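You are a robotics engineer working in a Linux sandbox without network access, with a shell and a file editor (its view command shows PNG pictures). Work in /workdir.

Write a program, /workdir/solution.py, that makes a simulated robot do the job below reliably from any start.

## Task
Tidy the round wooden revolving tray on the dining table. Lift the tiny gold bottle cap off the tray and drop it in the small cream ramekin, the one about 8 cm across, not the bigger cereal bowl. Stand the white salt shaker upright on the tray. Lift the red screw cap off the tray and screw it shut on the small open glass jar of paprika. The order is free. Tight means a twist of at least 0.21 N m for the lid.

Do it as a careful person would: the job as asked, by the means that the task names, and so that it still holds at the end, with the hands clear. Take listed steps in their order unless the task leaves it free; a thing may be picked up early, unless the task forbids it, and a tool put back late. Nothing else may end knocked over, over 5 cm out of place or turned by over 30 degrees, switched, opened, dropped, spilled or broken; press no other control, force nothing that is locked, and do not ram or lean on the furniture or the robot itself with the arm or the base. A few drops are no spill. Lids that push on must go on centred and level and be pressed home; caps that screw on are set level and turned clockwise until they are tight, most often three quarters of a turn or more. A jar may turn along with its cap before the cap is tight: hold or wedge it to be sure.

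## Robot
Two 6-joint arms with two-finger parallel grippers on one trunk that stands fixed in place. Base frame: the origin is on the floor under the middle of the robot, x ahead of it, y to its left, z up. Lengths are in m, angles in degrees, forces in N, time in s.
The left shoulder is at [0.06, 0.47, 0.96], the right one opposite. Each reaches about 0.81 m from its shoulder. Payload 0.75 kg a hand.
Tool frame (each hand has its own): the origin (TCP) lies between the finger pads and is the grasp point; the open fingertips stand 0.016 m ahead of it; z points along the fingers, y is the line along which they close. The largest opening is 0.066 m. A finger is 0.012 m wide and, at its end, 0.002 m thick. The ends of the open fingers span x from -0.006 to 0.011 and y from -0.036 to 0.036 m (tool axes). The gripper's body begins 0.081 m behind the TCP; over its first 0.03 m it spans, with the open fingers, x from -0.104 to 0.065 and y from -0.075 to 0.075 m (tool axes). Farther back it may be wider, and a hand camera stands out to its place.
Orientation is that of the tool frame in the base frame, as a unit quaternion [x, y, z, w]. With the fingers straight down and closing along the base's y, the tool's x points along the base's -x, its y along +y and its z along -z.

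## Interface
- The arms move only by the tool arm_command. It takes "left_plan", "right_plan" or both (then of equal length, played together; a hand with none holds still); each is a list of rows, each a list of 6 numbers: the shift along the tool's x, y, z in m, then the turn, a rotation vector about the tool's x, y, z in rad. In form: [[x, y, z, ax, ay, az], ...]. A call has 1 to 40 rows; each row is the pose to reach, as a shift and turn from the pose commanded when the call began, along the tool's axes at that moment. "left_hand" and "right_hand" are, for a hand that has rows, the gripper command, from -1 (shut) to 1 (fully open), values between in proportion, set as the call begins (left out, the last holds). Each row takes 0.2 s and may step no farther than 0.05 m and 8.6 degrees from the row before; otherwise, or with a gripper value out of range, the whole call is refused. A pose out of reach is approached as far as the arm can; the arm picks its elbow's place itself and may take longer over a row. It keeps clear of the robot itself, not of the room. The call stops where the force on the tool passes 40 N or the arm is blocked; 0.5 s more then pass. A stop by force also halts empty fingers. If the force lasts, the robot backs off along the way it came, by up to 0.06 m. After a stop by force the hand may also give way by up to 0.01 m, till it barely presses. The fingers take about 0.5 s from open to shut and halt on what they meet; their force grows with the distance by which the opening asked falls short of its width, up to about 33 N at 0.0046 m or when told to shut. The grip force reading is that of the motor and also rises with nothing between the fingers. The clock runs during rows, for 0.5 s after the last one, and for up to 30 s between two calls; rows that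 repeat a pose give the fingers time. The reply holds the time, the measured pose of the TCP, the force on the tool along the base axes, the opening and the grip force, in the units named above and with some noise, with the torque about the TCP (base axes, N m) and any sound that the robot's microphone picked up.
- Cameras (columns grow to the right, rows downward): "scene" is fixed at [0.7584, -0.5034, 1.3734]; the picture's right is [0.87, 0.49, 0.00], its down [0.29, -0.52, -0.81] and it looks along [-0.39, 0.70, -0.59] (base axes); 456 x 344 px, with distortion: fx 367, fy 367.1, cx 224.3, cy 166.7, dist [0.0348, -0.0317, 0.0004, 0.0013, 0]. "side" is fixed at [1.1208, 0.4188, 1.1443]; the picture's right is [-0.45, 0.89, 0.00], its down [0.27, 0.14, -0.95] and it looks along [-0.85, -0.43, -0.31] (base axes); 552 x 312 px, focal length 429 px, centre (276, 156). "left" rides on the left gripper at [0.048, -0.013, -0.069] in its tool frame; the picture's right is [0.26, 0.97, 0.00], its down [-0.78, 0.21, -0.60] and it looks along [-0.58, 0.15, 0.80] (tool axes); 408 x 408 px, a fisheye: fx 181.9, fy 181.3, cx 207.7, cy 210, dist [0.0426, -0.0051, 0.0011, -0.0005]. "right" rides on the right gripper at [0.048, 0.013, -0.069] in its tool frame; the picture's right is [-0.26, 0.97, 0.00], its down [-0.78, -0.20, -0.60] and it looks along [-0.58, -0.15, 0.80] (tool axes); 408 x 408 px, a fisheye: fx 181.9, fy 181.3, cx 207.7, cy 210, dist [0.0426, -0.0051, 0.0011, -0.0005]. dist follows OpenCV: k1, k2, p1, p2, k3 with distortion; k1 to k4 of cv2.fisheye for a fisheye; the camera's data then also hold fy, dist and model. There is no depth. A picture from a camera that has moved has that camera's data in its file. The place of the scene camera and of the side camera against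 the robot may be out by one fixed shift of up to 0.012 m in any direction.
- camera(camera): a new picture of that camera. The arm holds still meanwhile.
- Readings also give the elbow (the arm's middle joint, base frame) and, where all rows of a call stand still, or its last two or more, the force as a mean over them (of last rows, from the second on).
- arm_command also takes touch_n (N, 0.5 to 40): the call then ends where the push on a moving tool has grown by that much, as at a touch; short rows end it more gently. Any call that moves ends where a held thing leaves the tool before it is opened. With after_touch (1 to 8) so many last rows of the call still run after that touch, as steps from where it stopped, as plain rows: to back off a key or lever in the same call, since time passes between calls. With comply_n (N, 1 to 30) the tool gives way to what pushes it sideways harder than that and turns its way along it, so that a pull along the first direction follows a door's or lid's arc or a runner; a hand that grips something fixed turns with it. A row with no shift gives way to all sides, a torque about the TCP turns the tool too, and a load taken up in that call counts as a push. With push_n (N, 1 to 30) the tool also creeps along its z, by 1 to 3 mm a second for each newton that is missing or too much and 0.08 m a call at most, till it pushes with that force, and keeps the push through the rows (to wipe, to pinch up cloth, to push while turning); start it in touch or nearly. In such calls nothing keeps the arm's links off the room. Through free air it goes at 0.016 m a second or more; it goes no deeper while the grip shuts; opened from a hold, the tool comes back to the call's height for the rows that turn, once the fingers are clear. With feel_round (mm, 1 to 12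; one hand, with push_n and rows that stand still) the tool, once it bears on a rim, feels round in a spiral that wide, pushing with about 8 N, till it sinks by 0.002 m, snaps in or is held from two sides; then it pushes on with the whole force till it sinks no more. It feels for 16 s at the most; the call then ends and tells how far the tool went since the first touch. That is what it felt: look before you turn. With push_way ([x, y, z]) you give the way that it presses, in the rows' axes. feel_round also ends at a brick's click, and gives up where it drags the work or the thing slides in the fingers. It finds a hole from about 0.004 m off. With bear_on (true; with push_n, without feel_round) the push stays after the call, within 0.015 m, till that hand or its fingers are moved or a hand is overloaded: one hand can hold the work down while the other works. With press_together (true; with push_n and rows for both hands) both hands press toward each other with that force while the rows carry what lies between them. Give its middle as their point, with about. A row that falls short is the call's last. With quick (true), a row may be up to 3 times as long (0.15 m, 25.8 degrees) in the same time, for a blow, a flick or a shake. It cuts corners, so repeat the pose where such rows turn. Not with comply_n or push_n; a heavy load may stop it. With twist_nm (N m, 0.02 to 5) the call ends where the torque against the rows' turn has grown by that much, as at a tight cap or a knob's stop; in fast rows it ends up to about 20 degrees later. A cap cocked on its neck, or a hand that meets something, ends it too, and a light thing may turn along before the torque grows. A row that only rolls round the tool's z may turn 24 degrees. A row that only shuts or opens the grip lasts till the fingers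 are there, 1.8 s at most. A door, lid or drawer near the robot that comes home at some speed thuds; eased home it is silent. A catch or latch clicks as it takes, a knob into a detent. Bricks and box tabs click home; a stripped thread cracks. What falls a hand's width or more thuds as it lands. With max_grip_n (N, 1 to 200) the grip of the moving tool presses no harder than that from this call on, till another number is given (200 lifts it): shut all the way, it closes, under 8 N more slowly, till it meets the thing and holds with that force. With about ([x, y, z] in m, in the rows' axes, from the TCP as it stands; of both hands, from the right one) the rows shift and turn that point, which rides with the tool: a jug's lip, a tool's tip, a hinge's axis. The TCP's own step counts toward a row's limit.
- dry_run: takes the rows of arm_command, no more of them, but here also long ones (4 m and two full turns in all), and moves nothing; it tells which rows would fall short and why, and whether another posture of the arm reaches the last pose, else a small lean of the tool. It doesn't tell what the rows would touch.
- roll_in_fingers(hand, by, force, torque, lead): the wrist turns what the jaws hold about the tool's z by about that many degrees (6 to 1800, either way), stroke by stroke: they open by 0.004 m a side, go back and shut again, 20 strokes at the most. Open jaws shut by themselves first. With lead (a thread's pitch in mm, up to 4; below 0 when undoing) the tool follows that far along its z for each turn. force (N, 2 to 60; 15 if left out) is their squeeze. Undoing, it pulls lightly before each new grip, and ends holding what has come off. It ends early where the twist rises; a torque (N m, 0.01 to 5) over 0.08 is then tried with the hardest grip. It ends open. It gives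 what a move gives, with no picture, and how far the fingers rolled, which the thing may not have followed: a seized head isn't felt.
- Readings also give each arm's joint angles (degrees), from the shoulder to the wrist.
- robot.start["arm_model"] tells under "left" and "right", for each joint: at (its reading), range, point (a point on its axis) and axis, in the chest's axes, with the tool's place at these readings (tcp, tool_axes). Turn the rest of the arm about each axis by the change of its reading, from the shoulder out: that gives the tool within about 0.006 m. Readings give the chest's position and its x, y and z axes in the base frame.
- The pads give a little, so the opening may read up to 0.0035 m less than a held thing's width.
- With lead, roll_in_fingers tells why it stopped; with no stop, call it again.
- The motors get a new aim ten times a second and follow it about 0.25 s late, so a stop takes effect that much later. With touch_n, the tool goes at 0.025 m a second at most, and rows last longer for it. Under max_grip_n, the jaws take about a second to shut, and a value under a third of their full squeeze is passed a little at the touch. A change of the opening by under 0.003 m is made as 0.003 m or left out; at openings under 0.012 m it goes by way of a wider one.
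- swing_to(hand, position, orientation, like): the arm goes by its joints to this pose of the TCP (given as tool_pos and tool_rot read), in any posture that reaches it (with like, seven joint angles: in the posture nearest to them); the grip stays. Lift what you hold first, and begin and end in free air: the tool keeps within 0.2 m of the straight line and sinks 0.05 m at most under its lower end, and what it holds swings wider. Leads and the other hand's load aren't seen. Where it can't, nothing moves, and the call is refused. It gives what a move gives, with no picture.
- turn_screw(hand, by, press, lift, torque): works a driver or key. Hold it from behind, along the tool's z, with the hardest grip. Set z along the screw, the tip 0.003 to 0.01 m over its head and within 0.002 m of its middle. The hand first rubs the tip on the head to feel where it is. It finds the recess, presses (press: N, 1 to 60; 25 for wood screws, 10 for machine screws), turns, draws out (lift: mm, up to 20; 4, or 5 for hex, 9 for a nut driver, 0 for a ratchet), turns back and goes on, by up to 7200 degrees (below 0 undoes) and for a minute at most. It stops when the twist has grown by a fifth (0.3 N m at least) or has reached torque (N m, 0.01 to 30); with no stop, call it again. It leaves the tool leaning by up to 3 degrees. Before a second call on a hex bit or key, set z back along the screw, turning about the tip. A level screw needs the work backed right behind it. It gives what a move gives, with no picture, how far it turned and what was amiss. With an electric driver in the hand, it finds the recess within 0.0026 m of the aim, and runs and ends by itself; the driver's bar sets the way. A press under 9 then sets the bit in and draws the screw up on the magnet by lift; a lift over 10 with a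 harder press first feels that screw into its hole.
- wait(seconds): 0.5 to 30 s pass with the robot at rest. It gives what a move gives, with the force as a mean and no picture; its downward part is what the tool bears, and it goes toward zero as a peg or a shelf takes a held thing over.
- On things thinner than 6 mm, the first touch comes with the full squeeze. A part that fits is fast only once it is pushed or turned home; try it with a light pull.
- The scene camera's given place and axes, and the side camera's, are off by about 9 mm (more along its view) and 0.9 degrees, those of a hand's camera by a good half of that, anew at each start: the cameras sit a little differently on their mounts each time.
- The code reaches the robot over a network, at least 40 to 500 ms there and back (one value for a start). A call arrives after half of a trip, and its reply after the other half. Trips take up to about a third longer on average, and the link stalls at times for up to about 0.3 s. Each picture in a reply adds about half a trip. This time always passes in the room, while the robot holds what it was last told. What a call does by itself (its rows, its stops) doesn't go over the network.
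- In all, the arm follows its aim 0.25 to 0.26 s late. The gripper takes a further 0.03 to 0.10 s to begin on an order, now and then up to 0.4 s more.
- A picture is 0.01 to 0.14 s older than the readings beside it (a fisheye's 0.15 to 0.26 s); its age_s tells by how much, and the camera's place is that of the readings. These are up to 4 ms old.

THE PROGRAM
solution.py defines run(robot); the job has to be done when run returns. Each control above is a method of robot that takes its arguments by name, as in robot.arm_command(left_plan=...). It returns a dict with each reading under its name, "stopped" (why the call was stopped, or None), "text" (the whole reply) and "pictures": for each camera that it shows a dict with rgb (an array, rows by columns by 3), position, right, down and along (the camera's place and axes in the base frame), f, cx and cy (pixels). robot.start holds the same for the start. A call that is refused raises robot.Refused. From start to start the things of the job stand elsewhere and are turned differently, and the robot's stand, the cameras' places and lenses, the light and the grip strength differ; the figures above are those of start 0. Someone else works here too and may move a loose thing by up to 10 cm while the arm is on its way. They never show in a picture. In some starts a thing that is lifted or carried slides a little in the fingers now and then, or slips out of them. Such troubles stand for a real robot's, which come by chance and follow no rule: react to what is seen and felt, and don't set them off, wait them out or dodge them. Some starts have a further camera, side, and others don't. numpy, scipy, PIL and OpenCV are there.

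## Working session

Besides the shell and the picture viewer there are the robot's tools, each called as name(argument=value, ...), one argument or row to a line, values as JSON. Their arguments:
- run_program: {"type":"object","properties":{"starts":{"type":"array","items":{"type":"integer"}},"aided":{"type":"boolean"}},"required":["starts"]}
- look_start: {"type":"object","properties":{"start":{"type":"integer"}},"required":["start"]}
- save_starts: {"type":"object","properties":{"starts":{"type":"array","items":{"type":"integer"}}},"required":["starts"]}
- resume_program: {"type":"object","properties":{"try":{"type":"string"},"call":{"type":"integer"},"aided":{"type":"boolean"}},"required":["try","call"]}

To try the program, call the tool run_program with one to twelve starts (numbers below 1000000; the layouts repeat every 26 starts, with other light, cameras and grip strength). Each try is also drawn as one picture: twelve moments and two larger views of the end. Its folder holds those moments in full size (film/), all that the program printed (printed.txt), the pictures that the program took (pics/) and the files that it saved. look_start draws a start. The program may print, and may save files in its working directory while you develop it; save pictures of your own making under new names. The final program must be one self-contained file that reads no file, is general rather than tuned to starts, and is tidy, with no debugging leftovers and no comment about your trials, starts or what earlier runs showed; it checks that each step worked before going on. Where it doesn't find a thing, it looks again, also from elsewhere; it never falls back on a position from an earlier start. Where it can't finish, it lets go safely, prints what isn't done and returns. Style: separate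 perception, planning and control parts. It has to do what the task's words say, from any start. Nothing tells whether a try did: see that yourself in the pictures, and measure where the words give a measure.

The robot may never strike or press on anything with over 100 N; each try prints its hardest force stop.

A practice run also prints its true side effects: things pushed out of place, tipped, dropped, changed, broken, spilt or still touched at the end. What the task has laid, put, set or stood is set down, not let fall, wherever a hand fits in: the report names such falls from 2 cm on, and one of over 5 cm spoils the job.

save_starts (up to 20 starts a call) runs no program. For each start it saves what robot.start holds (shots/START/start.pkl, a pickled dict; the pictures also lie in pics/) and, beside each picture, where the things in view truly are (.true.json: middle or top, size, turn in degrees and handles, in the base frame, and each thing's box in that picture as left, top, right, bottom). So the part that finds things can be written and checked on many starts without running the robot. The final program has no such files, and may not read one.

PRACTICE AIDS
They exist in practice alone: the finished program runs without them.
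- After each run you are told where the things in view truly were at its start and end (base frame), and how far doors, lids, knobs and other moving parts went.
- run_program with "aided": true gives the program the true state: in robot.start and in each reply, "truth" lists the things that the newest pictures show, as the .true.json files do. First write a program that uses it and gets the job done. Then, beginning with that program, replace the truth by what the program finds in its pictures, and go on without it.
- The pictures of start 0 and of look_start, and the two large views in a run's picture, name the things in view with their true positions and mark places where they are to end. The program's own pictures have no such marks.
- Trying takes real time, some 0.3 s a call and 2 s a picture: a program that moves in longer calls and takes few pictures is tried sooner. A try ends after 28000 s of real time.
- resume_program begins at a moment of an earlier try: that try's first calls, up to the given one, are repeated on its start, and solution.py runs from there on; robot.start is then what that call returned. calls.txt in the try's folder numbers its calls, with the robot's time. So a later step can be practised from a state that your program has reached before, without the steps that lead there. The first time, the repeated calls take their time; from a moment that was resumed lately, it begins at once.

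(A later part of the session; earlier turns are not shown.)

```bash
cd /workdir; cat dev/src/g_job.py
```

```text
# ======================================================================================
# The job
# ======================================================================================

class Handler:
    """Finding, taking and leaving things, each with its check."""

    def __init__(self, robot):
        self.rig, self.scene = Rig(robot), Scene()
        self.arms = list(self.rig.arms.values())
        self.misses = Counter()    # how many tries in a row to grip each thing have not worked out
        self.tray_turn = 0.0

    # ---- moving ----

    def other(self, arm):
        return next(other for other in self.arms if other is not arm)

    def travel(self, arm, goal):
        """Takes the hand to goal, over whatever stands in the way."""
        way = self.scene.route(arm, goal)
        summit = np.argmax(np.round([pose[2, 3] for pose in way], 4))
        if way[0][2, 3] > arm.pose[2, 3] + 0.003:
            arm.go(way[0])
        for leg in (way[:summit + 1], way[summit:]):    # the trailing arm must be up before it goes on
            if len(leg) > 1:
                arm.follow(thinned(leg, 0.02 if arm.load else 0.04))
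        if abs(way[-1][2, 3] - goal[2, 3]) > 0.003:
            arm.go(goal)
        arm.check_load()

    def park(self, arm):
        home = survey_pose(arm, SURVEY[-1])
        if wrist_bends(arm, arm.pose)[0] < LEAST_BEND / 2 or arm.angles[4] < 0 or TRAY not in self.scene.places:
            arm.go(within_reach(arm, raised(arm.pose, max(0.22 - arm.pose[2, 3], 0))))
            arm.swing(home)
        elif np.linalg.norm(between(arm.pose, home)[:3]) > 0.05:
            self.travel(arm, home)

    # ---- looking ----

    def survey_shots(self):
        """Moves the hands over the table; gives their pictures with the joint angles, as read."""
        stops = [(self.arms, stop) for stop in SURVEY]
        stops += [([arm], stop) for arm in self.arms for stop in SURVEY_ALONE + SURVEY[-1:]]
        shots = []
        for arms, stop in stops:
            self.rig.move({arm: arc(arm, arm.pose, survey_pose(arm, stop)) for arm in arms})
            if len(arms) > 1 or stop in SURVEY_ALONE:
                shots += [(arm.side, arm.angles, self.rig.picture(arm.side)) for arm in arms]
        return shots

    def placed(self, shots):
        for side, angles, view in shots:
            self.rig.arms[side].place_view(view, angles, self.rig.arms[side].gap)
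        return [view for _, _, view in shots]

    def note(self, shape, views, middle=Scene.MIDDLE, half=Scene.HALF):
        """Notes where many pictures show a thing; tells whether they do."""
        place, score = self.scene.best_place(shape, views, middle, half, 0.002)
        if score > 0.4 * from_afar(shape).convincing:
            self.scene.places[shape] = place
        return shape in self.scene.places

    def survey(self):
        """Calibrates the arms and cameras, and notes where everything stands."""
        for arm in self.arms:
            if arm.angles[2] < 30 * DEG:
                arm.swing(survey_pose(arm, SURVEY[0]))
        shots = self.survey_shots()
        if self.rig.calibration.fit(shots) < 300:
            raise Trouble("the hand cameras show too little to calibrate by")
        views = self.placed(shots)
        if not self.note(TRAY, views):
            raise Trouble("the tray is not to be seen")
        for shape in (LID, CAP):
            self.note(shape, views, self.scene.places[TRAY], (TRAY.edge[1],) * 2)
        for shape in (RAMEKIN, SHAKER, JAR):
            self.note(shape, views)
        grid = level_grid(Scene.MIDDLE, Scene.HALF, 0.005)
        inside = 0.005 * table_margin(views, grid, self.scene.places[TRAY]) > JAR.radius + 0.013
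        self.scene.standing_room = grid[::2, ::2][inside[::2, ::2]]

    def spot(self, shape, view, reach=0.125):
        """Notes where one picture shows a thing, near where it was last seen; gives that place or None."""
        expected = self.scene.last_seen(shape)
        form, place, score = self.scene.likeliest(shape, view, expected, reach)
        if place is None or score < form.convincing * (0.6 if apart(place, expected) < 0.012 else 1):
            return None
        self.scene.put(form, place)
        self.scene.ruled_out = []
        if form is not shape:
            raise Trouble(f"the {shape.name} has {'fallen over' if form is FALLEN_SHAKER else 'come upright'}")
        return place

    def look_round(self, shape):
        """Looks for a thing from several sides above where it was last seen; tells whether it is there."""
        place = self.scene.last_seen(shape)
        arm = min(self.arms, key=lambda arm: (arm.load is None, apart(arm.shoulder, place)))
        self.park(self.other(arm))
        for yaw in (0, 70, -70):
            self.travel(arm, vantage(arm, place, yaw * DEG))
            if self.spot(shape, arm.look(), 0.16) is not None:
                return True
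        return False

    def search(self, shape):
        """Finds a thing that is not where it was, first near by, then all over the table."""
        if self.scene.last_seen(shape) is not None and self.look_round(shape):
            return
        self.scene.places.pop(shape, None)
        if any(arm.load for arm in self.arms):
            raise Trouble(f"the {shape.name} is not where it was")
        for arm in self.arms:
            self.park(arm)
        views = self.placed(self.survey_shots())
        self.scene.ruled_out = []
        while len(self.scene.ruled_out) < 4 and self.note(shape, views):
            if self.look_round(shape):
                return
            self.scene.ruled_out.append(self.scene.places.pop(shape))
        for place in self.scene.fallen_hints(views) if shape.name == SHAKER.name else ():
            self.scene.lose(shape, place)
            if self.look_round(shape):
                return
        raise Trouble(f"the {shape.name} is not to be seen")

    def whereabouts(self, shape):
        if shape not in self.scene.places:
            self.search(shape)
        return self.scene.places[shape]

    def stands(self, shape, place, within):
        """Whether a thing is seen standing at place."""
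        return self.look_round(shape) and apart(self.scene.places[shape], place) < within

    # ---- taking ----

    def choose(self, plan, place):
        """The better of the choices that plan(arm, place) makes for the two arms."""
        return cheapest(plan(arm, place) for arm in self.arms)

    def approach(self, shape, plan):
        """Brings an open hand close to a thing, looking anew on the way; gives the choice that plan makes for it."""
        close, arm = BITES[shape].look, None    # an arm that has seen the thing in its place keeps the work if it can
        for looks in range(6):
            expected = self.whereabouts(shape)
            choice = arm and plan(arm, expected) or self.choose(plan, expected)
            if not choice:
                if not looks:
                    self.scene.lose(shape, expected)
                raise Trouble(f"no hand gets at the {shape.name}")
            height = close if arm else max(close, 0.09)
            self.park(self.other(choice.arm))
            self.travel(choice.arm, lookout(choice.arm, choice.pose, height))
            view, towards = choice.arm.look(), self.scene.headings.get(shape, 0.0)
            disturbed = self.scene.ramekin_moved(view, expected)
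            place = self.spot(shape, view)
            if place is None:
                self.search(shape)
            elif height == close and np.linalg.norm(place - expected) < 0.006 and not disturbed:
                turned = swivel(expected, (self.scene.headings.get(shape, 0.0) - towards) * UP)
                return choice._replace(pose=make_pose(place - expected) @ turned @ choice.pose)
            arm = choice.arm if place is not None and apart(place, expected) < 0.02 else None
        raise Trouble(f"the {shape.name} is not found twice in one place")

    def straddle_flat(self, arm, shape, pose, gap):
        """Sets the fingertips either side of a flat thing, just clear of the ground, which they first feel for."""
        expected = self.scene.places[shape]
        arm.grip(gap)
        arm.creep(raised(pose, height) for height in (0.018, 0.011))
        if not arm.lower_to_touch(pose, 0.016):
            raise Trouble(f"the fingertips met nothing beside the {shape.name}")
        error = lowest_tip(arm.pose) - expected[2]
        arm.go(raised(arm.pose, 0.016))
        view = arm.look()
        if error > 0.01 or self.spot(shape, view, 0.007) is None:
            self.withdraw(arm, gap)
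            raise Trouble(f"the {shape.name} is no longer between the fingers")
        self.rig.calibration.felt(arm.side, error)
        place = self.scene.places[shape] = pinpoint(shape, view, self.scene.places[shape])
        pose = make_pose(place - expected + (place[2] + 0.0013 - lowest_tip(pose)) * UP) @ pose
        arm.creep(raised(pose, height) for height in (0.009, 0.004))
        arm.lower_to(pose)

    def stays(self, shape, view):
        """Whether a close picture still shows a tall thing in its place; after a miss less will do."""
        place = self.scene.places[shape]
        if shape is CAPPED_JAR:
            return shows(shape, view, place)
        waists = level_grid(place + BITES[shape].height * UP, (0.005, 0.005), 0.001).reshape(-1, 3)
        axis = UP if shape is SHAKER else fallen_axis(self.scene.headings[shape])
        return shaker_fit(view, waists, axis)[0].max() > 0.47 - 0.03 * self.misses[shape]

    def straddle_tall(self, arm, shape, pose, gap):
        """Brings the fingers either side of a tall thing, as long as it is seen to stay there."""
        if gap < FULL_GAP:
            arm.grip(gap)
        for distance in (0.06, 0.04, 0.02):
            arm.go(backed(arm, pose, distance))
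            if not self.stays(shape, arm.look()):
                self.withdraw(arm, gap)
                raise Trouble(f"the {shape.name} is no longer before the fingers")
        arm.creep(backed(arm, pose, distance) for distance in (0.008, 0.0))

    def pick(self, shape, plan):
        """Grips a thing in the way that plan chooses for its place; gives that choice."""
        choice = self.approach(shape, plan)
        arm, pose = choice.arm, choice.pose
        self.misses[shape] += 1
        (self.straddle_flat if shape.height < 0.02 else self.straddle_tall)(arm, shape, pose, choice.gap)
        arm.grip(0)
        if not arm.holds(shape):
            self.withdraw(arm, choice.gap)
            raise Trouble(f"the fingers missed the {shape.name}")
        self.misses[shape] = 0
        place = self.scene.places.pop(shape)
        arm.load = Load(shape, place, stance(arm, pose)[3], wrist_bends(arm, pose),
                        arm.pose[2, 3] - place[2], inverse(arm.pose) @ make_pose(place))
        return choice

    def fetch(self, shape, plan, most_tilt):
        """Grips a thing by plan(arm, place, most_tilt); if no hand can, the thing is first brought nearer."""
        def direct(arm, place):
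            return plan(arm, place, most_tilt)

        def handover(arm, place):
            return self.scene.transfer(arm, shape, place, spots, most_tilt)

        if self.misses[shape] > 1 and self.tray_angle(self.whereabouts(shape)):
            self.turn_tray(self.tray_angle(self.scene.places[shape]))
        for _ in range(3):
            place = self.whereabouts(shape)
            if self.choose(direct, place):
                break
            free = self.scene.free_spots(self.arms, shape)[:30]
            spots = list(itertools.islice((spot for spot in free if self.choose(direct, spot)), 0, 12, 4))
            if self.choose(handover, place):
                choice = self.pick(shape, handover)
                self.set_down(choice.arm, choice.detail)
            elif self.tray_angle(place):
                self.turn_tray(self.tray_angle(place))
            elif shape is CAP:
                self.stroke_cap(CAP)
        return self.pick(shape, direct)

    # ---- leaving ----

    def withdraw(self, arm, gap=FULL_GAP):
        """Opens the hand and draws it back."""
        arm.grip(gap)
        arm.load = None
        arm.go(backed(arm, arm.pose, 0.06))
        if gap < FULL_GAP:
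            arm.grip(FULL_GAP)

    def land(self, arm, pose):
        """Lowers the held thing through pose until it stands or slides up between the fingers, and lets go of it."""
        shape, above = arm.load.shape, arm.pose
        stands = arm.lower_to_touch(pose, 0.02)
        place = carry(arm.pose, arm.load.foot[:3, 3])
        if not (stands or self.scene.ground(place) or apart(place, arm.load.origin) < 0.02):
            self.scene.standing_room = self.scene.standing_room[apart(self.scene.standing_room, place) > 0.08]
            arm.go(raised(above, 0.01))
            raise Trouble(f"the {shape.name} met nothing where the table top was thought to be")
        self.scene.put(shape, np.r_[place[:2], self.scene.ground(place)])
        arm.relax()
        self.withdraw(arm, max(BITES[shape].gap, arm.gap + 0.015))
        if not stands:
            self.scene.lose(shape, place)
            raise Trouble(f"the {shape.name} slid in the fingers as it was set down")

    def bring(self, arm, pose):
        """Carries the held thing to where it rests with the hand in pose, and leaves it there."""
        self.travel(arm, raised(pose, 0.022))
        arm.go(raised(pose, 0.015))
        self.land(arm, pose)

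    def set_down(self, arm, place):
        """Stands the held thing at place."""
        choice = self.scene.leave(arm, place)
        if not choice:
            raise Trouble(f"there is no room to set the {arm.load.shape.name} down")
        self.bring(arm, raised(choice.pose, place[2] + arm.load.hang - choice.pose[2, 3]))

    def let_go(self, jar_may_stay=False):
        """Frees both hands safely, the higher one first; what one still holds is put back where it stood."""
        for arm in sorted(self.arms, key=lambda arm: -arm.pose[2, 3]):
            load = arm.load
            if load and arm.holds(load.shape):
                over_table = (apart(self.scene.standing_room, arm.pose[:3, 3]) < 0.015).any()
                if load.shape is CAPPED_JAR and jar_may_stay and over_table:
                    self.land(arm, raised(arm.pose, -0.004))
                else:
                    self.set_down(arm, load.origin)
            elif load or arm.gap < FULL_GAP - 0.003:
                if load:
                    self.scene.lose(load.shape, arm.pose[:3, 3])
                arm.relax()
                self.withdraw(arm, FULL_GAP if load else HOLD_GAP)
        for arm in sorted(self.arms, key=lambda arm: -arm.pose[2, 3]):
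            self.park(arm)

    # ---- strokes with the shut fingertips ----

    def stroke(self, choice):
        """Lowers the shut fingertips through the pose onto something; with a light press, takes it along the detail."""
        arm, pose, way = choice.arm, choice.pose, choice.detail
< truncated lines 309-346 >
...       self.scene.places[shape] = carry(swivel(self.scene.places[TRAY], angle * UP), place)

    def turn_tray_back(self):
        while abs(wrap(self.tray_turn)) > 5 * DEG:
            self.turn_tray(np.clip(-wrap(self.tray_turn), -90 * DEG, 90 * DEG))


class Job(Handler):
    """The three steps of the job."""

    # Where to aim, relative to the jar's mouth as seen, each time the red cap has landed on the rim.
    AIMS = np.vstack([np.zeros((2, 3)), 0.0018 * spokes(np.array([0, 180, 60, 240, 120, 300]) * DEG)])
    SEATED_LID = 0.0895         # the height of the red cap's foot over the neck, before it is turned
    THREAD_LEAD = 0.0046 / (2 * np.pi)
    LEAST_TURN = 150 * DEG      # a red cap that stops sooner is cocked
    SNUG, FIRM = 0.17, 0.3      # twists in N m, read at the wrist, whose friction adds up to 0.2
    TIGHT = 0.18                # the sum of what the twist has exceeded FIRM by, step after step

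    def __init__(self, robot):
        super().__init__(robot)
        self.jar_home = None
        self.lid_origin = None
        self.lid_turn = 0.0
        self.lid_seated = self.lid_tight = self.cap_lifted = False

    # ---- the red cap ----

    def close_jar(self):
        if self.lid_seated and CAPPED_JAR not in self.scene.places:
            self.lid_seated = self.lid_tight
            self.search(CAPPED_JAR)
            self.lid_seated = True
        if not self.lid_seated:
            self.seat_lid()
        if not self.lid_tight:
            holder = self.hold_jar()
            self.screw(self.other(holder), holder)
            self.let_go()

    def restore_jar(self):
        """Puts the jar back if it had to be moved."""
        if self.lid_seated:
            if apart(self.whereabouts(CAPPED_JAR), self.jar_home) > 0.015:
                self.shift_jar(self.jar_home)
            if not self.stands(CAPPED_JAR, self.jar_home, 0.03):
                self.search(CAPPED_JAR)
                raise Trouble("the jar does not stand in its place")

    def seat_lid(self):
        """Fetches the red cap and sets it level over the jar's neck."""
        self.whereabouts(JAR)
        arm = self.fetch(LID, self.scene.lid_transfer, 33).arm
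        self.lid_origin = arm.load.origin
        for offset in self.AIMS:
            jar, seat = self.aim_at_mouth(arm)
            poses = hooking_poses(arm, make_pose(offset) @ seat, jar + offset + JAR.height * UP)
            self.travel(arm, raised(poses[0], 0.028))
            arm.creep(raised(poses[0], height) for height in (0.016, 0.009, 0.004))
            arm.check_load()
            arm.lower_to(poses[0])
            for pose in poses[1:]:
                arm.work([pose])
            arm.lower_to_touch(poses[-1], 0.012)
            arm.check_load()
            if seat[2, 3] - arm.pose[2, 3] > 0.0065:
                self.scene.places[CAPPED_JAR] = self.scene.places.pop(JAR)
                self.jar_home = jar if self.jar_home is None else self.jar_home
                self.lid_turn, self.lid_seated = 0.0, True
                arm.relax()
                self.withdraw(arm)
                return
            arm.go(raised(seat, 0.025))
        raise Trouble("the red cap does not go over the jar's neck")

    def aim_at_mouth(self, arm):
        """Measures the jar and the held red cap in one picture; gives the jar's place and the pose with rim on rim."""
        for _ in range(6):
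            expected = self.scene.places[JAR]
            seat = self.scene.leave(arm, expected + JAR.height * UP)
            overlook = self.scene.overlook(arm, expected, seat.pose) if seat else None
            if overlook is None:
                raise Trouble("the hand with the red cap does not get at the jar")
            self.travel(arm, overlook)
            arm.settle(overlook, 0.002, tries=1)
            view = arm.look()
            if self.spot(JAR, view) is None:
                self.search(JAR)
                continue
            jar = jar_axis(view, self.scene.places[JAR])
            if jar is None or apart(jar, view.eye) > 0.004:
                continue
            lid = lid_from_above(view, arm.pose @ arm.load.foot)
            if lid is None:
                raise Trouble("the red cap has shifted in the fingers")
            self.scene.places[JAR] = jar
            foot = inverse(arm.pose) @ lid
            shift = jar + JAR.height * UP - (seat.pose @ foot)[:3, 3]
            hang = seat.pose[2, 3] + shift[2] - JAR.height
            if abs(hang - arm.load.hang) > 0.0025:    # else the height that was felt at the grip is the better one
                arm.load = arm.load._replace(hang=hang, foot=foot)
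            shift[2] += arm.load.hang - hang
            return jar, make_pose(shift) @ seat.pose
        raise Trouble("the jar's mouth is not seen clearly")

    def shift_jar(self, goal):
        """Moves the jar to goal, gripped by its body and kept just above the table."""
        arm = self.pick(CAPPED_JAR, lambda arm, place: self.scene.shift(arm, place, goal)).arm
        start, take = arm.load.origin, arm.pose
        way = self.scene.jar_way(start, goal)
        if way is None:
            raise Trouble("the jar's way is blocked")
        poses = [make_pose(point - start) @ take for point in way]
        arm.go(raised(take, 0.007))
        arm.follow([raised(pose, 0.007) for pose in poses[1:]])
        arm.check_load()
        self.land(arm, poses[-1])

    def hold_jar(self):
        """Has one hand take the jar from the side, where the other can get at it from above; gives that hand."""
        for patience in (12, 20, 30, 40, 60):
            station = self.scene.station(self.arms, patience)
            if not station:
                break
            if station.detail is not None:
                self.shift_jar(station.detail)
            elif self.flank_jar(station):
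                station.arm.relax()
                station.arm.grip(0)
                if not station.arm.holds(CAPPED_JAR):
                    raise Trouble("the second hand missed the jar")
                return station.arm
        raise Trouble("there is no place where both hands get at the jar")

    def flank_jar(self, hold):
        """Brings a level hand's fingers either side of the jar, correcting by sight; tells whether it reaches."""
        arm, jar = hold.arm, self.scene.places[CAPPED_JAR]
        self.park(self.other(arm))
        arm.swing(within_reach(arm, raised(backed(arm, hold.pose, 0.085), 0.11)))
        arm.grip(HOLD_GAP)
        for distance in (0.085, 0.05):
            arm.go(backed(arm, hold.pose, distance))
            shift = lid_from_beside(arm.look(), jar + self.SEATED_LID * UP)
            if shift is None:
                self.park(arm)
                self.search(CAPPED_JAR)
                return False
            self.rig.calibration.level_errors[arm.side] += shift
            hold = self.scene.hold(arm, jar)
            if not hold:
                self.park(arm)
                return False
        arm.creep(backed(arm, hold.pose, distance) for distance in (0.04, 0.022, 0.01, 0.0))
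        return True

    def screw(self, arm, holder):
        """Turns the red cap on the held jar clockwise, stroke by stroke, until it is tight."""
        jar, snug, strain = self.scene.places[CAPPED_JAR], False, 0.0
        first, last = screwing_stroke(arm, jar, holder)
        self.travel(arm, within_reach(arm, raised(screwing_pose(arm, jar, first), 0.04)))
        arm.grip(SCREW_GAP)
        while self.lid_turn < 900 * DEG:
            self.grip_lid_on_jar(arm, first)
            arm.roll(0, 0.004)
            while stance(arm, arm.pose)[4] > last + 8 * DEG:
                angle = (2.5 if strain else 6 if snug else 16) * DEG
                arm.roll(angle, angle * self.THREAD_LEAD)
                self.lid_turn += angle
                snug = arm.twist > self.SNUG
                strain += max(arm.twist - self.FIRM, 0)
                if strain > self.TIGHT:
                    if self.lid_turn < self.LEAST_TURN:
                        self.take_lid_off(arm, holder, first, last)
                        raise Trouble("the red cap sat cocked on the jar")
                    self.lid_tight = True
                    return
            self.let_lid_go(arm, first)
        self.lid_turn = self.LEAST_TURN
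        raise Trouble("the red cap does not get tight")

    def grip_lid_on_jar(self, arm, yaw):
        grid, scores = score_places(CAPPED_JAR, [arm.look()], self.scene.places[CAPPED_JAR], (0.02, 0.02), 0.0005)
        if scores.max() < 0.6 * CAPPED_JAR.convincing:
            raise Trouble("the red cap is not seen on the held jar")
        jar = self.scene.places[CAPPED_JAR] = grid.reshape(-1, 3)[scores.argmax()]
        pose = raised(screwing_pose(arm, jar, yaw), -np.clip(self.lid_turn * self.THREAD_LEAD, 0, 0.003))
        arm.creep(raised(pose, height) for height in (0.018, 0.008, 0.0))
        arm.grip(0)
        if not arm.holds(LID):
            raise Trouble("the fingers missed the red cap on the held jar")

    def let_lid_go(self, arm, yaw):
        """Opens the fingers, lifts them off the red cap and rolls the hand to yaw."""
        arm.relax()
        arm.grip(SCREW_GAP)
        arm.go(raised(arm.pose, 0.025))
        above = raised(screwing_pose(arm, self.scene.places[CAPPED_JAR], yaw), 0.035)
        arm.follow(arc(arm, arm.pose, within_reach(arm, above)))

    def take_lid_off(self, arm, holder, first, last):
        """Undoes what the red cap has been turned, lifts it off and frees the jar."""
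        while True:
            angle = first - stance(arm, arm.pose)[4]
            arm.relax()
            arm.roll(-angle, -angle * self.THREAD_LEAD)
            self.lid_turn -= angle
            if self.lid_turn < -20 * DEG:
                break
            self.let_lid_go(arm, last)
            self.grip_lid_on_jar(arm, last)
        foot = self.scene.places[CAPPED_JAR] + self.SEATED_LID * UP
        arm.load = Load.of(arm, arm.pose, LID, foot)._replace(origin=self.lid_origin)
        self.scene.places[JAR], self.lid_seated = self.scene.places.pop(CAPPED_JAR), False
        arm.go(within_reach(arm, raised(arm.pose, 0.04)))
        holder.relax()
        self.withdraw(holder, HOLD_GAP)
        self.park(holder)

    # ---- the bottle cap ----

    def drop_cap(self):
        self.whereabouts(RAMEKIN)
        if self.cap_lifted:
            if self.cap_in_ramekin():
                return
            if not self.look_round(CAP) and self.look_round(EDGEWISE_CAP):
                self.stroke_cap(EDGEWISE_CAP)
        drops = {arm: self.scene.drop(arm) for arm in self.arms}
        arm = self.fetch(CAP, lambda arm, place, most_tilt: drops[arm] and cheapest(
            self.scene.grip(arm, CAP, place, tilt) for tilt in tilts_to(most_tilt)), 42).arm
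        self.cap_lifted = True
        for _ in range(5):
            expected, choice = self.scene.places[RAMEKIN], self.scene.drop(arm)
            if not choice:
                raise Trouble("the hand with the bottle cap does not get at the ramekin")
            self.travel(arm, lookout(arm, choice.pose, 0.06))
            place = self.spot(RAMEKIN, arm.look())
            if place is None:
                self.search(RAMEKIN)
            elif apart(place, expected) < 0.012:
                break
        else:
            raise Trouble("the ramekin is not found twice in one place")
        pose = make_pose(place - expected) @ choice.pose
        arm.creep(raised(pose, height) for height in (0.03, 0.012, 0.0))
        arm.grip(BITES[CAP].gap)
        arm.load = None
        arm.go(raised(pose, 0.03))
        arm.grip(FULL_GAP)
        if not self.cap_in_ramekin():
            self.scene.lose(CAP, place)
            raise Trouble("the bottle cap is not in the ramekin")

    def cap_in_ramekin(self):
        """Looks into the ramekin with the nearer hand."""
        self.search(RAMEKIN)
        place = self.scene.places[RAMEKIN]
        arm = min(self.arms, key=lambda arm: apart(arm.pose[:3, 3], place))
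        return cap_shows_in(arm.look(), place)

    # ---- the salt shaker ----

    def stand_shaker(self):
        self.look_round(TRAY)
        middle = self.scene.places[TRAY] + TRAY_FLOOR * UP

        def plan(arm, place, most_tilt):
            goals = [middle + offset * spokes(heading(middle, arm.shoulder)) for offset in (0, 0.025, 0.04, 0.05)]
            return self.scene.transfer(arm, SHAKER, place, goals, most_tilt)

        if FALLEN_SHAKER in self.scene.places:
            self.right_shaker()
            if self.stands(SHAKER, middle, 0.055):
                return
        choice = self.fetch(SHAKER, plan, 72)
        self.set_down(choice.arm, choice.detail)
        if not self.stands(SHAKER, middle, 0.066):
            raise Trouble("the salt shaker does not stand on the tray")

    def right_shaker(self):
        """Stands the fallen salt shaker up on the tray, laying it there first if need be."""
        plan = functools.partial(self.scene.rescue, self.arms)
        for _ in range(5):
            self.search(FALLEN_SHAKER)
            place = self.scene.places[FALLEN_SHAKER]
            if self.tray_angle(place) and not self.choose(plan, place):
                self.turn_tray(self.tray_angle(place))
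                continue
            choice = self.pick(FALLEN_SHAKER, plan)
            form, place, pose = choice.detail
            choice.arm.load = Load.of(choice.arm, pose, form, place)
            self.bring(choice.arm, pose)
            if form is SHAKER:
                return
        raise Trouble("no hand can stand the fallen salt shaker up")


def free_hands(job):
    """Lets go of everything and parks the arms, in spite of trouble on the way."""
    for jar_may_stay in (True, False, True):
        with contextlib.suppress(Trouble):
            return job.let_go(jar_may_stay)


def attempt(job, step, undone):
    """Does a step, freeing the hands and trying again after trouble; tells whether it got done."""
    for _ in range(10):
        try:
            if any(arm.load for arm in job.arms):
                raise Trouble("a hand finds no way to set down what it holds")
            step()
            return True
        except Trouble as trouble:
            reason = trouble
        free_hands(job)
    print(f"Not done: {undone}, because {reason}.")
    return False


def run(robot):
    job = Job(robot)
    if attempt(job, job.survey, "nothing has been tidied"):
        attempt(job, job.close_jar, "the red cap is not screwed shut on the jar")
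        attempt(job, job.restore_jar, "the jar is not back in its place")
        for step, undone in ((job.drop_cap, "the bottle cap is not in the ramekin"),
                             (job.stand_shaker, "the salt shaker does not stand on the tray")):
            attempt(job, step, undone)
            attempt(job, job.turn_tray_back, "the tray is not turned back")
        free_hands(job)
```

```bash
cd /workdir; sed -n 305,350p dev/src/g_job.py; cat dev/tr.sh; cat dev/devsol.py; cat dev/tracer.py
```

```text
    def stroke(self, choice):
        """Lowers the shut fingertips through the pose onto something; with a light press, takes it along the detail."""
        arm, pose, way = choice.arm, choice.pose, choice.detail
        arm.grip(SHUT_GAP)
        arm.creep(raised(pose, height) for height in (0.02, 0.012))
        touches = arm.lower_to_touch(pose, 0.014)
        if touches:
            poses = [raised(step, arm.pose[2, 3] - pose[2, 3]) for step in way]
            arm.work([arm.pose], press=4)
            arm.work(poses, press=4)
        arm.go(raised(arm.pose, 0.05))
        arm.grip(FULL_GAP)
        if not touches:
            raise Trouble("the fingertips met nothing to press on")

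    def stroke_cap(self, form):
        """Topples the bottle cap if it stands on edge, or else draws it out of a tight corner."""
        choice = self.approach(form, functools.partial(self.scene.cap_stroke, form))
        self.scene.lose(form, choice.detail[-1][:3, 3])
        self.stroke(choice)

    def tray_angle(self, place):
        """How far to turn the tray to bring place nearer to a shoulder; 0 if that is of no use."""
        tray = self.scene.places[TRAY]
        shoulder = min((arm.shoulder for arm in self.arms), key=lambda shoulder: apart(shoulder, tray))
        angle = wrap(heading(tray, shoulder) - heading(tray, place))
        useful = place[2] > 0 and apart(place, tray) > 0.02 and abs(angle) > 25 * DEG and apart(place, shoulder) > 0.57
        return np.clip(angle, -90 * DEG, 90 * DEG) if useful else 0.0

    def turn_tray(self, angle):
        """Takes the tray round anticlockwise with a light press of the shut fingertips."""
        choice = cheapest(self.scene.tray_stroke(arm, angle) for arm in self.arms)
        if not choice:
            raise Trouble("no hand can turn the tray")
        self.park(self.other(choice.arm))
        self.travel(choice.arm, raised(choice.pose, 0.04))
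        self.stroke(choice)
        self.tray_turn += angle
        for shape, place in self.scene.places.items():
            if place[2] > 0:
                self.scene.places[shape] = carry(swivel(self.scene.places[TRAY], angle * UP), place)

    def turn_tray_back(self):
        while abs(wrap(self.tray_turn)) > 5 * DEG:
            self.turn_tray(np.clip(-wrap(self.tray_turn), -90 * DEG, 90 * DEG))
#!/bin/bash
# tr.sh run first last : the trace between two calls
awk -v a=$2 -v b=$3 '{ if (match($0,/\[[0-9]+ [0-9.]+s\]/)) n=substr($0,RSTART+1,RLENGTH)+0; if (n>=a && n<=b) print }' /workdir/runs/$1/trace.txt | grep -v "> park\|cam {" | sed -E "s/^ +//; s/ +/ /g; s/\[ /[/g; s/'(left|right)_hand'/h/" | cut -c1-${4:-130}
import sys; sys.path.insert(0,'/workdir/dev')
import sol, tracer
def run(robot):
    tracer.traced(sol,robot)
"""dev only: wraps the program with a call log and a trace"""
import sys,pickle,functools,traceback,copy,time
sys.path.insert(0,'/workdir/dev')
import numpy as np
np.set_printoptions(precision=1,suppress=True,linewidth=220)
K={'tray':'middle of the revolving tray','bottle cap':'bottle cap','red cap':'lid','jar':'spice jar','capped jar':'spice jar','ramekin':'ramekin','salt shaker':'salt shaker'}
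class Rec:
    def __init__(s,robot,out):
        s.r=robot; s.start=robot.start; s.Refused=robot.Refused; s.log=[('start',{},robot.start)]; s.truth={}; s.seen(robot.start); s.out=out; s.t=0; s.job=None; s.extra=[]
    def seen(s,r):
        for t in r.get('truth') or []: s.truth[t['name']]=t
    def __getattr__(s,n):
        f=getattr(s.r,n)
        def g(**kw):
            try: r=f(**kw)
            except Exception as e:
                s.out('  ! %s refused: %s'%(n,e)); raise
            s.log.append((n,kw,r)); s.seen(r); s.t=r.get('time',s.t)
            s.extra.append((len(s.log)-1,dict(copy.deepcopy(s.job.rig.calibration.length_errors),level=copy.deepcopy(s.job.rig.calibration.level_errors)) if s.job else {}))
            o=[]
            for side in ('left','right'):
                if side+'_plan' in kw or kw.get('hand')==side:
                    try:
                        a=s.job.rig.arms[side]; s.job.rig.readings.update(r); P=a.pose; st=s.S.stance(a,P)
                        o.append('%s p%s t%.0f y%.0f l%.0f F%s T%.2f g%.1f'%(side[0],P[:3,3]*1000,*(st[3:]/s.S.DEG),np.round(r[side+'_force']).astype(int),a.twist,a.gap*1000))
                    except Exception as e: o.append(repr(e))
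            opts={k:v for k,v in kw.items() if not k.endswith('_plan')}
            rows=max([len(v) for k,v in kw.items() if k.endswith('_plan')],default=0)
            notes=[(k,v) for k,v in r.items() if 'reach' in k or 'sound' in k or 'heard' in k]
            s.out('  [%d %.1fs] %s%s %s %s %s %s'%(len(s.log)-1,s.t,n[:3],rows or '',{k:(round(v,2) if isinstance(v,float) else v) for k,v in opts.items() if not isinstance(v,list)} or '',' | '.join(o),('STOP '+r['stopped'][:90]) if r.get('stopped') else '',notes or ''))
            return r
        return g
def show(S,v):
    if isinstance(v,S.Shape): return v.name
    if isinstance(v,S.Arm): return v.side
    if isinstance(v,S.Choice): return 'Choice(%.0f %s t%.0f y%.0f)'%(v.cost,v.arm.side,*(S.stance(v.arm,v.pose)[3:5]/S.DEG))
    if isinstance(v,np.ndarray) and v.shape==(4,4): return 'P'+str(v[:3,3]*1000)
    if isinstance(v,np.ndarray) and v.shape==(3,): return str(v*1000)
    if isinstance(v,(float,np.floating)): return '%.3f'%v
    if isinstance(v,tuple) and not hasattr(v,'_fields'): return '('+' '.join(show(S,x) for x in v)+')'
    if isinstance(v,(bool,np.bool_,int,str,type(None))): return str(v)
    return '.'
def traced(S,robot,main=None):
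    f=open('trace.txt','w'); depth=[0]
    def out(t): f.write(' '*depth[0]+t+'\n'); f.flush()
    rec=Rec(robot,out); rec.S=S
    def wrap(owner,name,quiet=False):
        g=getattr(owner,name)
        @functools.wraps(g)
        def h(*a,**k):
            t='%s(%s)'%(name,' '.join(x for x in (show(S,x) for x in a) if x!='.'))
            if not quiet: out('> '+t); depth[0]+=1
            try: r=g(*a,**k)
            except S.Trouble as e:
                if not quiet: depth[0]-=1
                if not getattr(e,'told',0): e.told=1; out('TROUBLE in %s: %s'%(t,e)); rec.nt=getattr(rec,'__dict__').get('nt',0)+1; rec.nt<=6 and print('[%d] T: %s'%(len(rec.log)-1,str(e)[:100]))
                raise
            if not quiet: depth[0]-=1
            if quiet or r is not None:
                extra=''
                if name=='best_place':
                    tr=rec.truth.get(K.get(a[1].name)); t='best_place(%s)'%a[1].name
                    if tr and r[0] is not None: extra=' err %s'%((r[0][:2]-np.array(tr.get('centre',tr.get('top')))[:2])*1000)
                out('= %s -> %s%s'%(t if quiet else name,show(S,r),extra))
            return r
        setattr(owner,name,h)
    for c in (S.Handler,S.Job):
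        for n,g in list(vars(c).items()):
            if callable(g) and not isinstance(g,staticmethod) and not n.startswith('_') and n not in ('other','placed','whereabouts','spot','note','tray_angle','travel','park','withdraw'): wrap(c,n)
    wrap(S.Scene,'best_place',True); wrap(S.Scene,'best_side_place',True); wrap(S.Scene,'rescue',True); wrap(S.Scene,'station',True); wrap(S.Calibration,'fit',True)
    for n in getattr(S,'TRACE',('jar_axis','lid_from_above','lid_from_beside','cap_shows_in','screwing_stroke','pinpoint')):
        if hasattr(S,n): wrap(S,n,True)
    init=S.Job.__init__
    def init2(self,r): rec.job=self; init(self,r)
    S.Job.__init__=init2
    try: (main or S.run)(rec)
    except Exception: out(traceback.format_exc()); print(traceback.format_exc()[-350:])
    finally:
        print('calls',len(rec.log),'pics',sum(n=='camera' for n,_,_ in rec.log),'time %.0f'%rec.t)
        j=rec.job
        pickle.dump(dict(log=rec.log,extra=rec.extra,values=j.rig.calibration.values,places={k.name:v for k,v in j.scene.places.items()}),open('log.pkl','wb'))
```

```bash
cd /workdir; cat dev/src/f_ctrl.py
```

```text
# ======================================================================================
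# Control
# ======================================================================================

class Friction:
    """How far a joint's command must lie beyond its angle: a sag, and a lag along the way it moves.

    Both are learnt, joint by joint, from where moves in free air end.
    """

    SAG = np.array([0.0, -1.2, -0.2, 0.0, -0.1, 0.0]) * DEG
    LAG = np.array([0.12, 1.05, 0.35, 0.15, 0.18, 0.18]) * DEG

    def __init__(self):
        self.state = np.c_[self.SAG, self.LAG]
        self.doubt = np.array([np.diag([(0.5 * DEG) ** 2, (0.25 * lag) ** 2]) for lag in self.LAG])
        self.way = np.zeros(6)

    def head(self, step):
        """Notes a step of the joints; gives the way in which each now bears, from -1 to 1."""
        self.way = np.clip(self.way + step / (0.08 * DEG), -1, 1)
        return self.way

    def offset(self, way):
        return self.state[:, 0] + self.state[:, 1] * way

    def unsettle(self, sag, lag=0.0):
        self.doubt[:, 0, 0] += sag ** 2
        self.doubt[:, 1, 1] += lag ** 2

    def learn(self, shortfall, travel):
        self.unsettle((0.04 + travel) * self.LAG + 0.02 * DEG, (0.02 + 0.4 * travel) * self.LAG)
        for joint in np.flatnonzero(np.abs(self.way) == 1):
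            slope, doubt = np.array([1.0, self.way[joint]]), self.doubt[joint]
            gain = doubt @ slope / (slope @ doubt @ slope + ((0.08 + travel) * DEG) ** 2)
            self.state[joint] += gain * np.clip(shortfall[joint], -2 * self.LAG[joint], 2 * self.LAG[joint])
            doubt -= np.outer(gain, slope @ doubt)
        self.state[:, 1] = np.clip(self.state[:, 1], 0.4 * self.LAG, 2 * self.LAG)


class Arm:
    """One arm, spoken to in true poses."""

    STIFFNESS = np.array([40.0, 170.0, 150.0, 10.0, 35.0, 10.0])    # of the joints, in N m a radian
    TOUCH = 14.0                                                    # a force in N that friction does not account for

    def __init__(self, rig, side):
        self.rig, self.side = rig, side
        self.chain = rig.calibration.chains[side]
        self.friction = Friction()
        self.aim = self._read_pose()    # the pose last commanded, as the motors reckon it
        self.eye = None                 # the camera's place in the tool frame
        self.load = None

    def _reading(self, name):
        return np.array(self.rig.readings[f"{self.side}_{name}"], float)

    def _read_pose(self):
        return make_pose(self._reading("tool_pos"), Rotation.from_quat(self._reading("tool_rot")).as_matrix())

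    @property
    def angles(self):
        return self.chain.blend(self._read_pose(), self._reading("joint angles")[self.chain.index] * DEG)

    @property
    def pose(self):
        return self.rig.calibration.tool_pose(self.side, self.angles)

    @property
    def shoulder(self):
        return self.chain.shoulder - self.rig.calibration.table

    @property
    def gap(self):
        return float(self._reading("finger_gap"))

    @property
    def twist(self):
        """The torque on the tool against a clockwise roll."""
        return float(-self._reading("torque") @ self.pose[:3, 2])

    def resume(self):
        """After a stop the arm is commanded to where it stands."""
        self.aim = self._read_pose()
        self.friction.unsettle(0.5 * Friction.LAG)

    @property
    def least_slope(self):
        """How far the upper arm must rise from the shoulder, to stay off that joint's end."""
        return self.chain.least_slope - self.rig.calibration.zeros(self.side)[1] + 0.7 * DEG

    def chain_pose(self, pose):
        return self.rig.calibration.chain_pose(self.side, pose)

    def angles_for(self, pose, near):
        zeros = self.rig.calibration.zeros(self.side)
        return self.chain.solve(self.chain_pose(pose), near + zeros) - zeros

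    def posture_for(self, pose):
        """The joint angles for pose with the elbow bent upward and the forearm rolled as little as can be."""
        down, left = wrist_bends(self, pose)
        towards = heading((0, 0), wrist_from_shoulder(self, pose)) * self.chain.axes[0, 2]
        return self.angles_for(pose, np.array([towards, 0, 90 * DEG, 0, np.copysign(np.hypot(down, left), down), 0]))

    def reading_error(self, pose):
        """How far from the hand's true place the motors reckon its body, at pose."""
        read = self.chain.forward(self.posture_for(pose))[0]
        return carry(read, -0.09 * UP) - self.rig.calibration.table - carry(pose, -0.09 * UP)

    def swing(self, pose):
        """Goes to pose joint by joint, which also leads out of a full stretch and through a straight wrist."""
        for angles in np.linspace(self.angles, self.posture_for(pose), 3)[1:]:
            aim, like = self.chain.forward(angles)[0], np.zeros(7)
            like[self.chain.index] = angles / DEG
            self.friction.head(angles - self.angles)
            self.rig.call("swing_to", {self: aim}, hand=self.side, position=aim[:3, 3].tolist(), like=like.tolist(),
                          orientation=Rotation.from_matrix(aim[:3, :3]).as_quat().tolist())
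        self.friction.unsettle(0.3 * Friction.LAG)

    def commands(self, poses, press):
        """The motor poses that bring the tool through the poses, pressing down with a force; the last joint angles."""
        friction, path = self.friction, [self.angles]
        for pose in poses:
            path.append(self.angles_for(pose, path[-1]))
        before = friction.way
        offsets = [friction.offset((before + friction.head(path[1] - path[0])) / 2)]
        offsets += [friction.offset(friction.head(end - start)) for start, end in zip(path, path[1:])]
        rows = [self.chain.forward(angles + offset - press * self.chain.slopes(angles)[1][2] / self.STIFFNESS)[0]
                for angles, offset in zip(path, offsets)]
        return self._spaced(rows + rows[-1:]), path[-1]

    def _spaced(self, commands):
        """The commands with more in between, so that no row is too long."""
        result, last = [], self.aim
        for command in commands:
            step = between(last, command)
            count = int(max(np.linalg.norm(step[:3]) / 0.049, np.linalg.norm(step[3:]) / (8.5 * DEG))) + 1
            result += [nudged(last, step * (k + 1) / count) for k in range(count)]
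            last = command
        return result

    def rows(self, commands):
        steps = [inverse(self.aim) @ command for command in commands]
        return [np.r_[step[:3, 3], rotvec_of(step[:3, :3])].tolist() for step in steps]

    def follow(self, poses):
        """Goes through the poses in free air."""
        self.rig.move({self: poses})

    def go(self, pose, step=0.02):
        """Goes straight to pose in free air."""
        self.follow(line(self.pose, pose, step))

    def creep(self, poses):
        """Goes to each pose in turn, so that each move corrects the one before."""
        for pose in poses:
            self.go(pose)

    def work(self, poses, press=0.0):
        """Goes through the poses in touch with something, pressing down with a force."""
        self.rig.play({self: self.commands(poses, press)[0]})

    def _sink(self, pose, depth, step):
        """Goes down in steps through pose and on by depth; yields how far the tool sinks with each."""
        heights = np.arange(self.pose[2, 3] - pose[2, 3], -depth - step, -step)[1:]
        commands = self.commands([raised(pose, height) for height in heights], 0.0)[0]
        self.rig.play({self: commands[:-len(heights)]})
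        for command in commands[-len(heights):-1]:
            height = self.pose[2, 3]
            self.rig.play({self: [command] * 2})
            yield height - self.pose[2, 3]

    def lower_to_touch(self, pose, depth):
        """Goes down through pose and on by depth at most; tells whether something stops the tool or bears on it."""
        before = np.inf    # a joint may stick for a single step
        for sunk in self._sink(pose, depth + 0.003, 0.0027):
            if before + sunk < 0.0016 or self._reading("force")[2] > self.TOUCH:
                return True
            before = sunk
        return False

    def lower_to(self, pose):
        """Goes down the last few millimetres to pose without passing it by much."""
        steps = self._sink(pose, 0.003, 0.001)
        while self.pose[2, 3] > pose[2, 3] + 0.0005 and next(steps, None) is not None:
            pass

    def relax(self):
        """Commands the joints to where they stand, so that they bear neither way against their friction."""
        self.friction.way = np.zeros(6)
        self.rig.play({self: self._spaced([self.chain.forward(self.angles + self.friction.offset(0))[0]])})

    def roll(self, angle, advance):
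        """Rolls the hand clockwise about its fingers and moves it along them."""
        self.rig.play({self: self._spaced([self.aim @ make_pose(advance * UP, turn(angle * UP))])})

    def settle(self, pose, within=0.001, tries=4):
        """Corrects the command until the tool truly stands at pose, in free air."""
        for _ in range(tries):
            error = between(self.pose, pose)
            if np.linalg.norm(error[:3] * (1, 1, 0.5)) < within and np.linalg.norm(error[3:]) < 10 * within:
                return
            self.go(pose)

    def grip(self, gap):
        """Opens or shuts the fingers to gap while the arm stands."""
        self.rig.play({self: [self.aim] * 2}, **{f"{self.side}_hand": float(np.clip(2 * gap / FULL_GAP - 1, -1, 1))})

    def holds(self, shape):
        """Whether the shut fingers stand as far apart as the thing is wide."""
        return 0.58 < self.gap / BITES[shape].width < 1

    def check_load(self):
        if self.load and not self.holds(self.load.shape):
            raise Trouble(f"the {self.load.shape.name} slipped out of the fingers")

    def look(self):
        view = self.rig.picture(self.side)
        self.place_view(view, self.angles, self.gap)
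        return view

    def place_view(self, view, angles, gap):
        """Puts a picture taken at these joint angles where its camera truly was, and into true colours."""
        view.balance(self.rig.calibration.gains[self.side])
        tool = self.rig.calibration.tool_pose(self.side, angles)
        view.pose = self.rig.calibration.camera_pose(self.side, angles, view.pose)
        view.hide_hand(tool, gap, self.load is not None)
        self.eye = carry(inverse(tool), view.eye)


class Rig:
    """The robot: its readings, its calibration and its two arms."""

    CHUNK = 40

    def __init__(self, robot):
        self.robot = robot
        self.readings = dict(robot.start)
        chest = np.array(robot.start["chest position"])
        self.calibration = Calibration({side: Chain(robot.start["arm_model"][side], chest) for side in SIDES})
        self.arms = {side: Arm(self, side) for side in SIDES}

    def picture(self, camera):
        return View(self.robot.camera(camera=camera)["pictures"][camera])

    def move(self, paths):
        """Takes arms along their paths together, through free air."""
        for tries_left in (2, 1, 0):
            starts = {arm: arm.pose for arm in paths}
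            plans = {arm: arm.commands(poses, 0.0) for arm, poses in paths.items()}
            try:
                self.play({arm: plan[0] for arm, plan in plans.items()})
                break
            except ForceStop:
                # Near a straight elbow the joints' friction alone can read as a push; a real one stops it again.
                if not (tries_left and any(arm.angles[2] < 60 * DEG for arm in paths)):
                    raise
                paths = {arm: poses[np.argmin([np.linalg.norm(between(arm.pose, pose)) for pose in poses]):]
                         for arm, poses in paths.items()}
        for arm, (_, angles) in plans.items():
            arm.friction.learn(angles - arm.angles, np.linalg.norm(between(starts[arm], arm.pose)[:3]))

    def play(self, commands, **options):
        """Plays lists of motor poses, one for each arm that is to move."""
        count = max(map(len, commands.values()))
        commands = {arm: poses + poses[-1:] * (count - len(poses)) for arm, poses in commands.items()}
        for first in range(0, count, self.CHUNK):
            parts = {arm: poses[first:first + self.CHUNK] for arm, poses in commands.items()}
            plans = {f"{arm.side}_plan": arm.rows(part) for arm, part in parts.items()}
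            self.call("arm_command", {arm: part[-1] for arm, part in parts.items()}, **plans, **options)

    def call(self, control, aims, **arguments):
        """Makes a call that moves arms to new aims."""
        try:
            reply = getattr(self.robot, control)(**arguments)
        except self.robot.Refused as refusal:
            raise Trouble(f"a move was refused ({refusal})") from refusal
        self.readings.update(reply)
        stop = reply["stopped"] or next((key for key in reply if "out of reach" in key), None)
        for arm, aim in aims.items():
            if stop:
                arm.resume()
            else:
                arm.aim = aim
        if stop:
            raise (ForceStop if "passed its limit" in stop else Trouble)(f"a move was stopped ({stop})")
```

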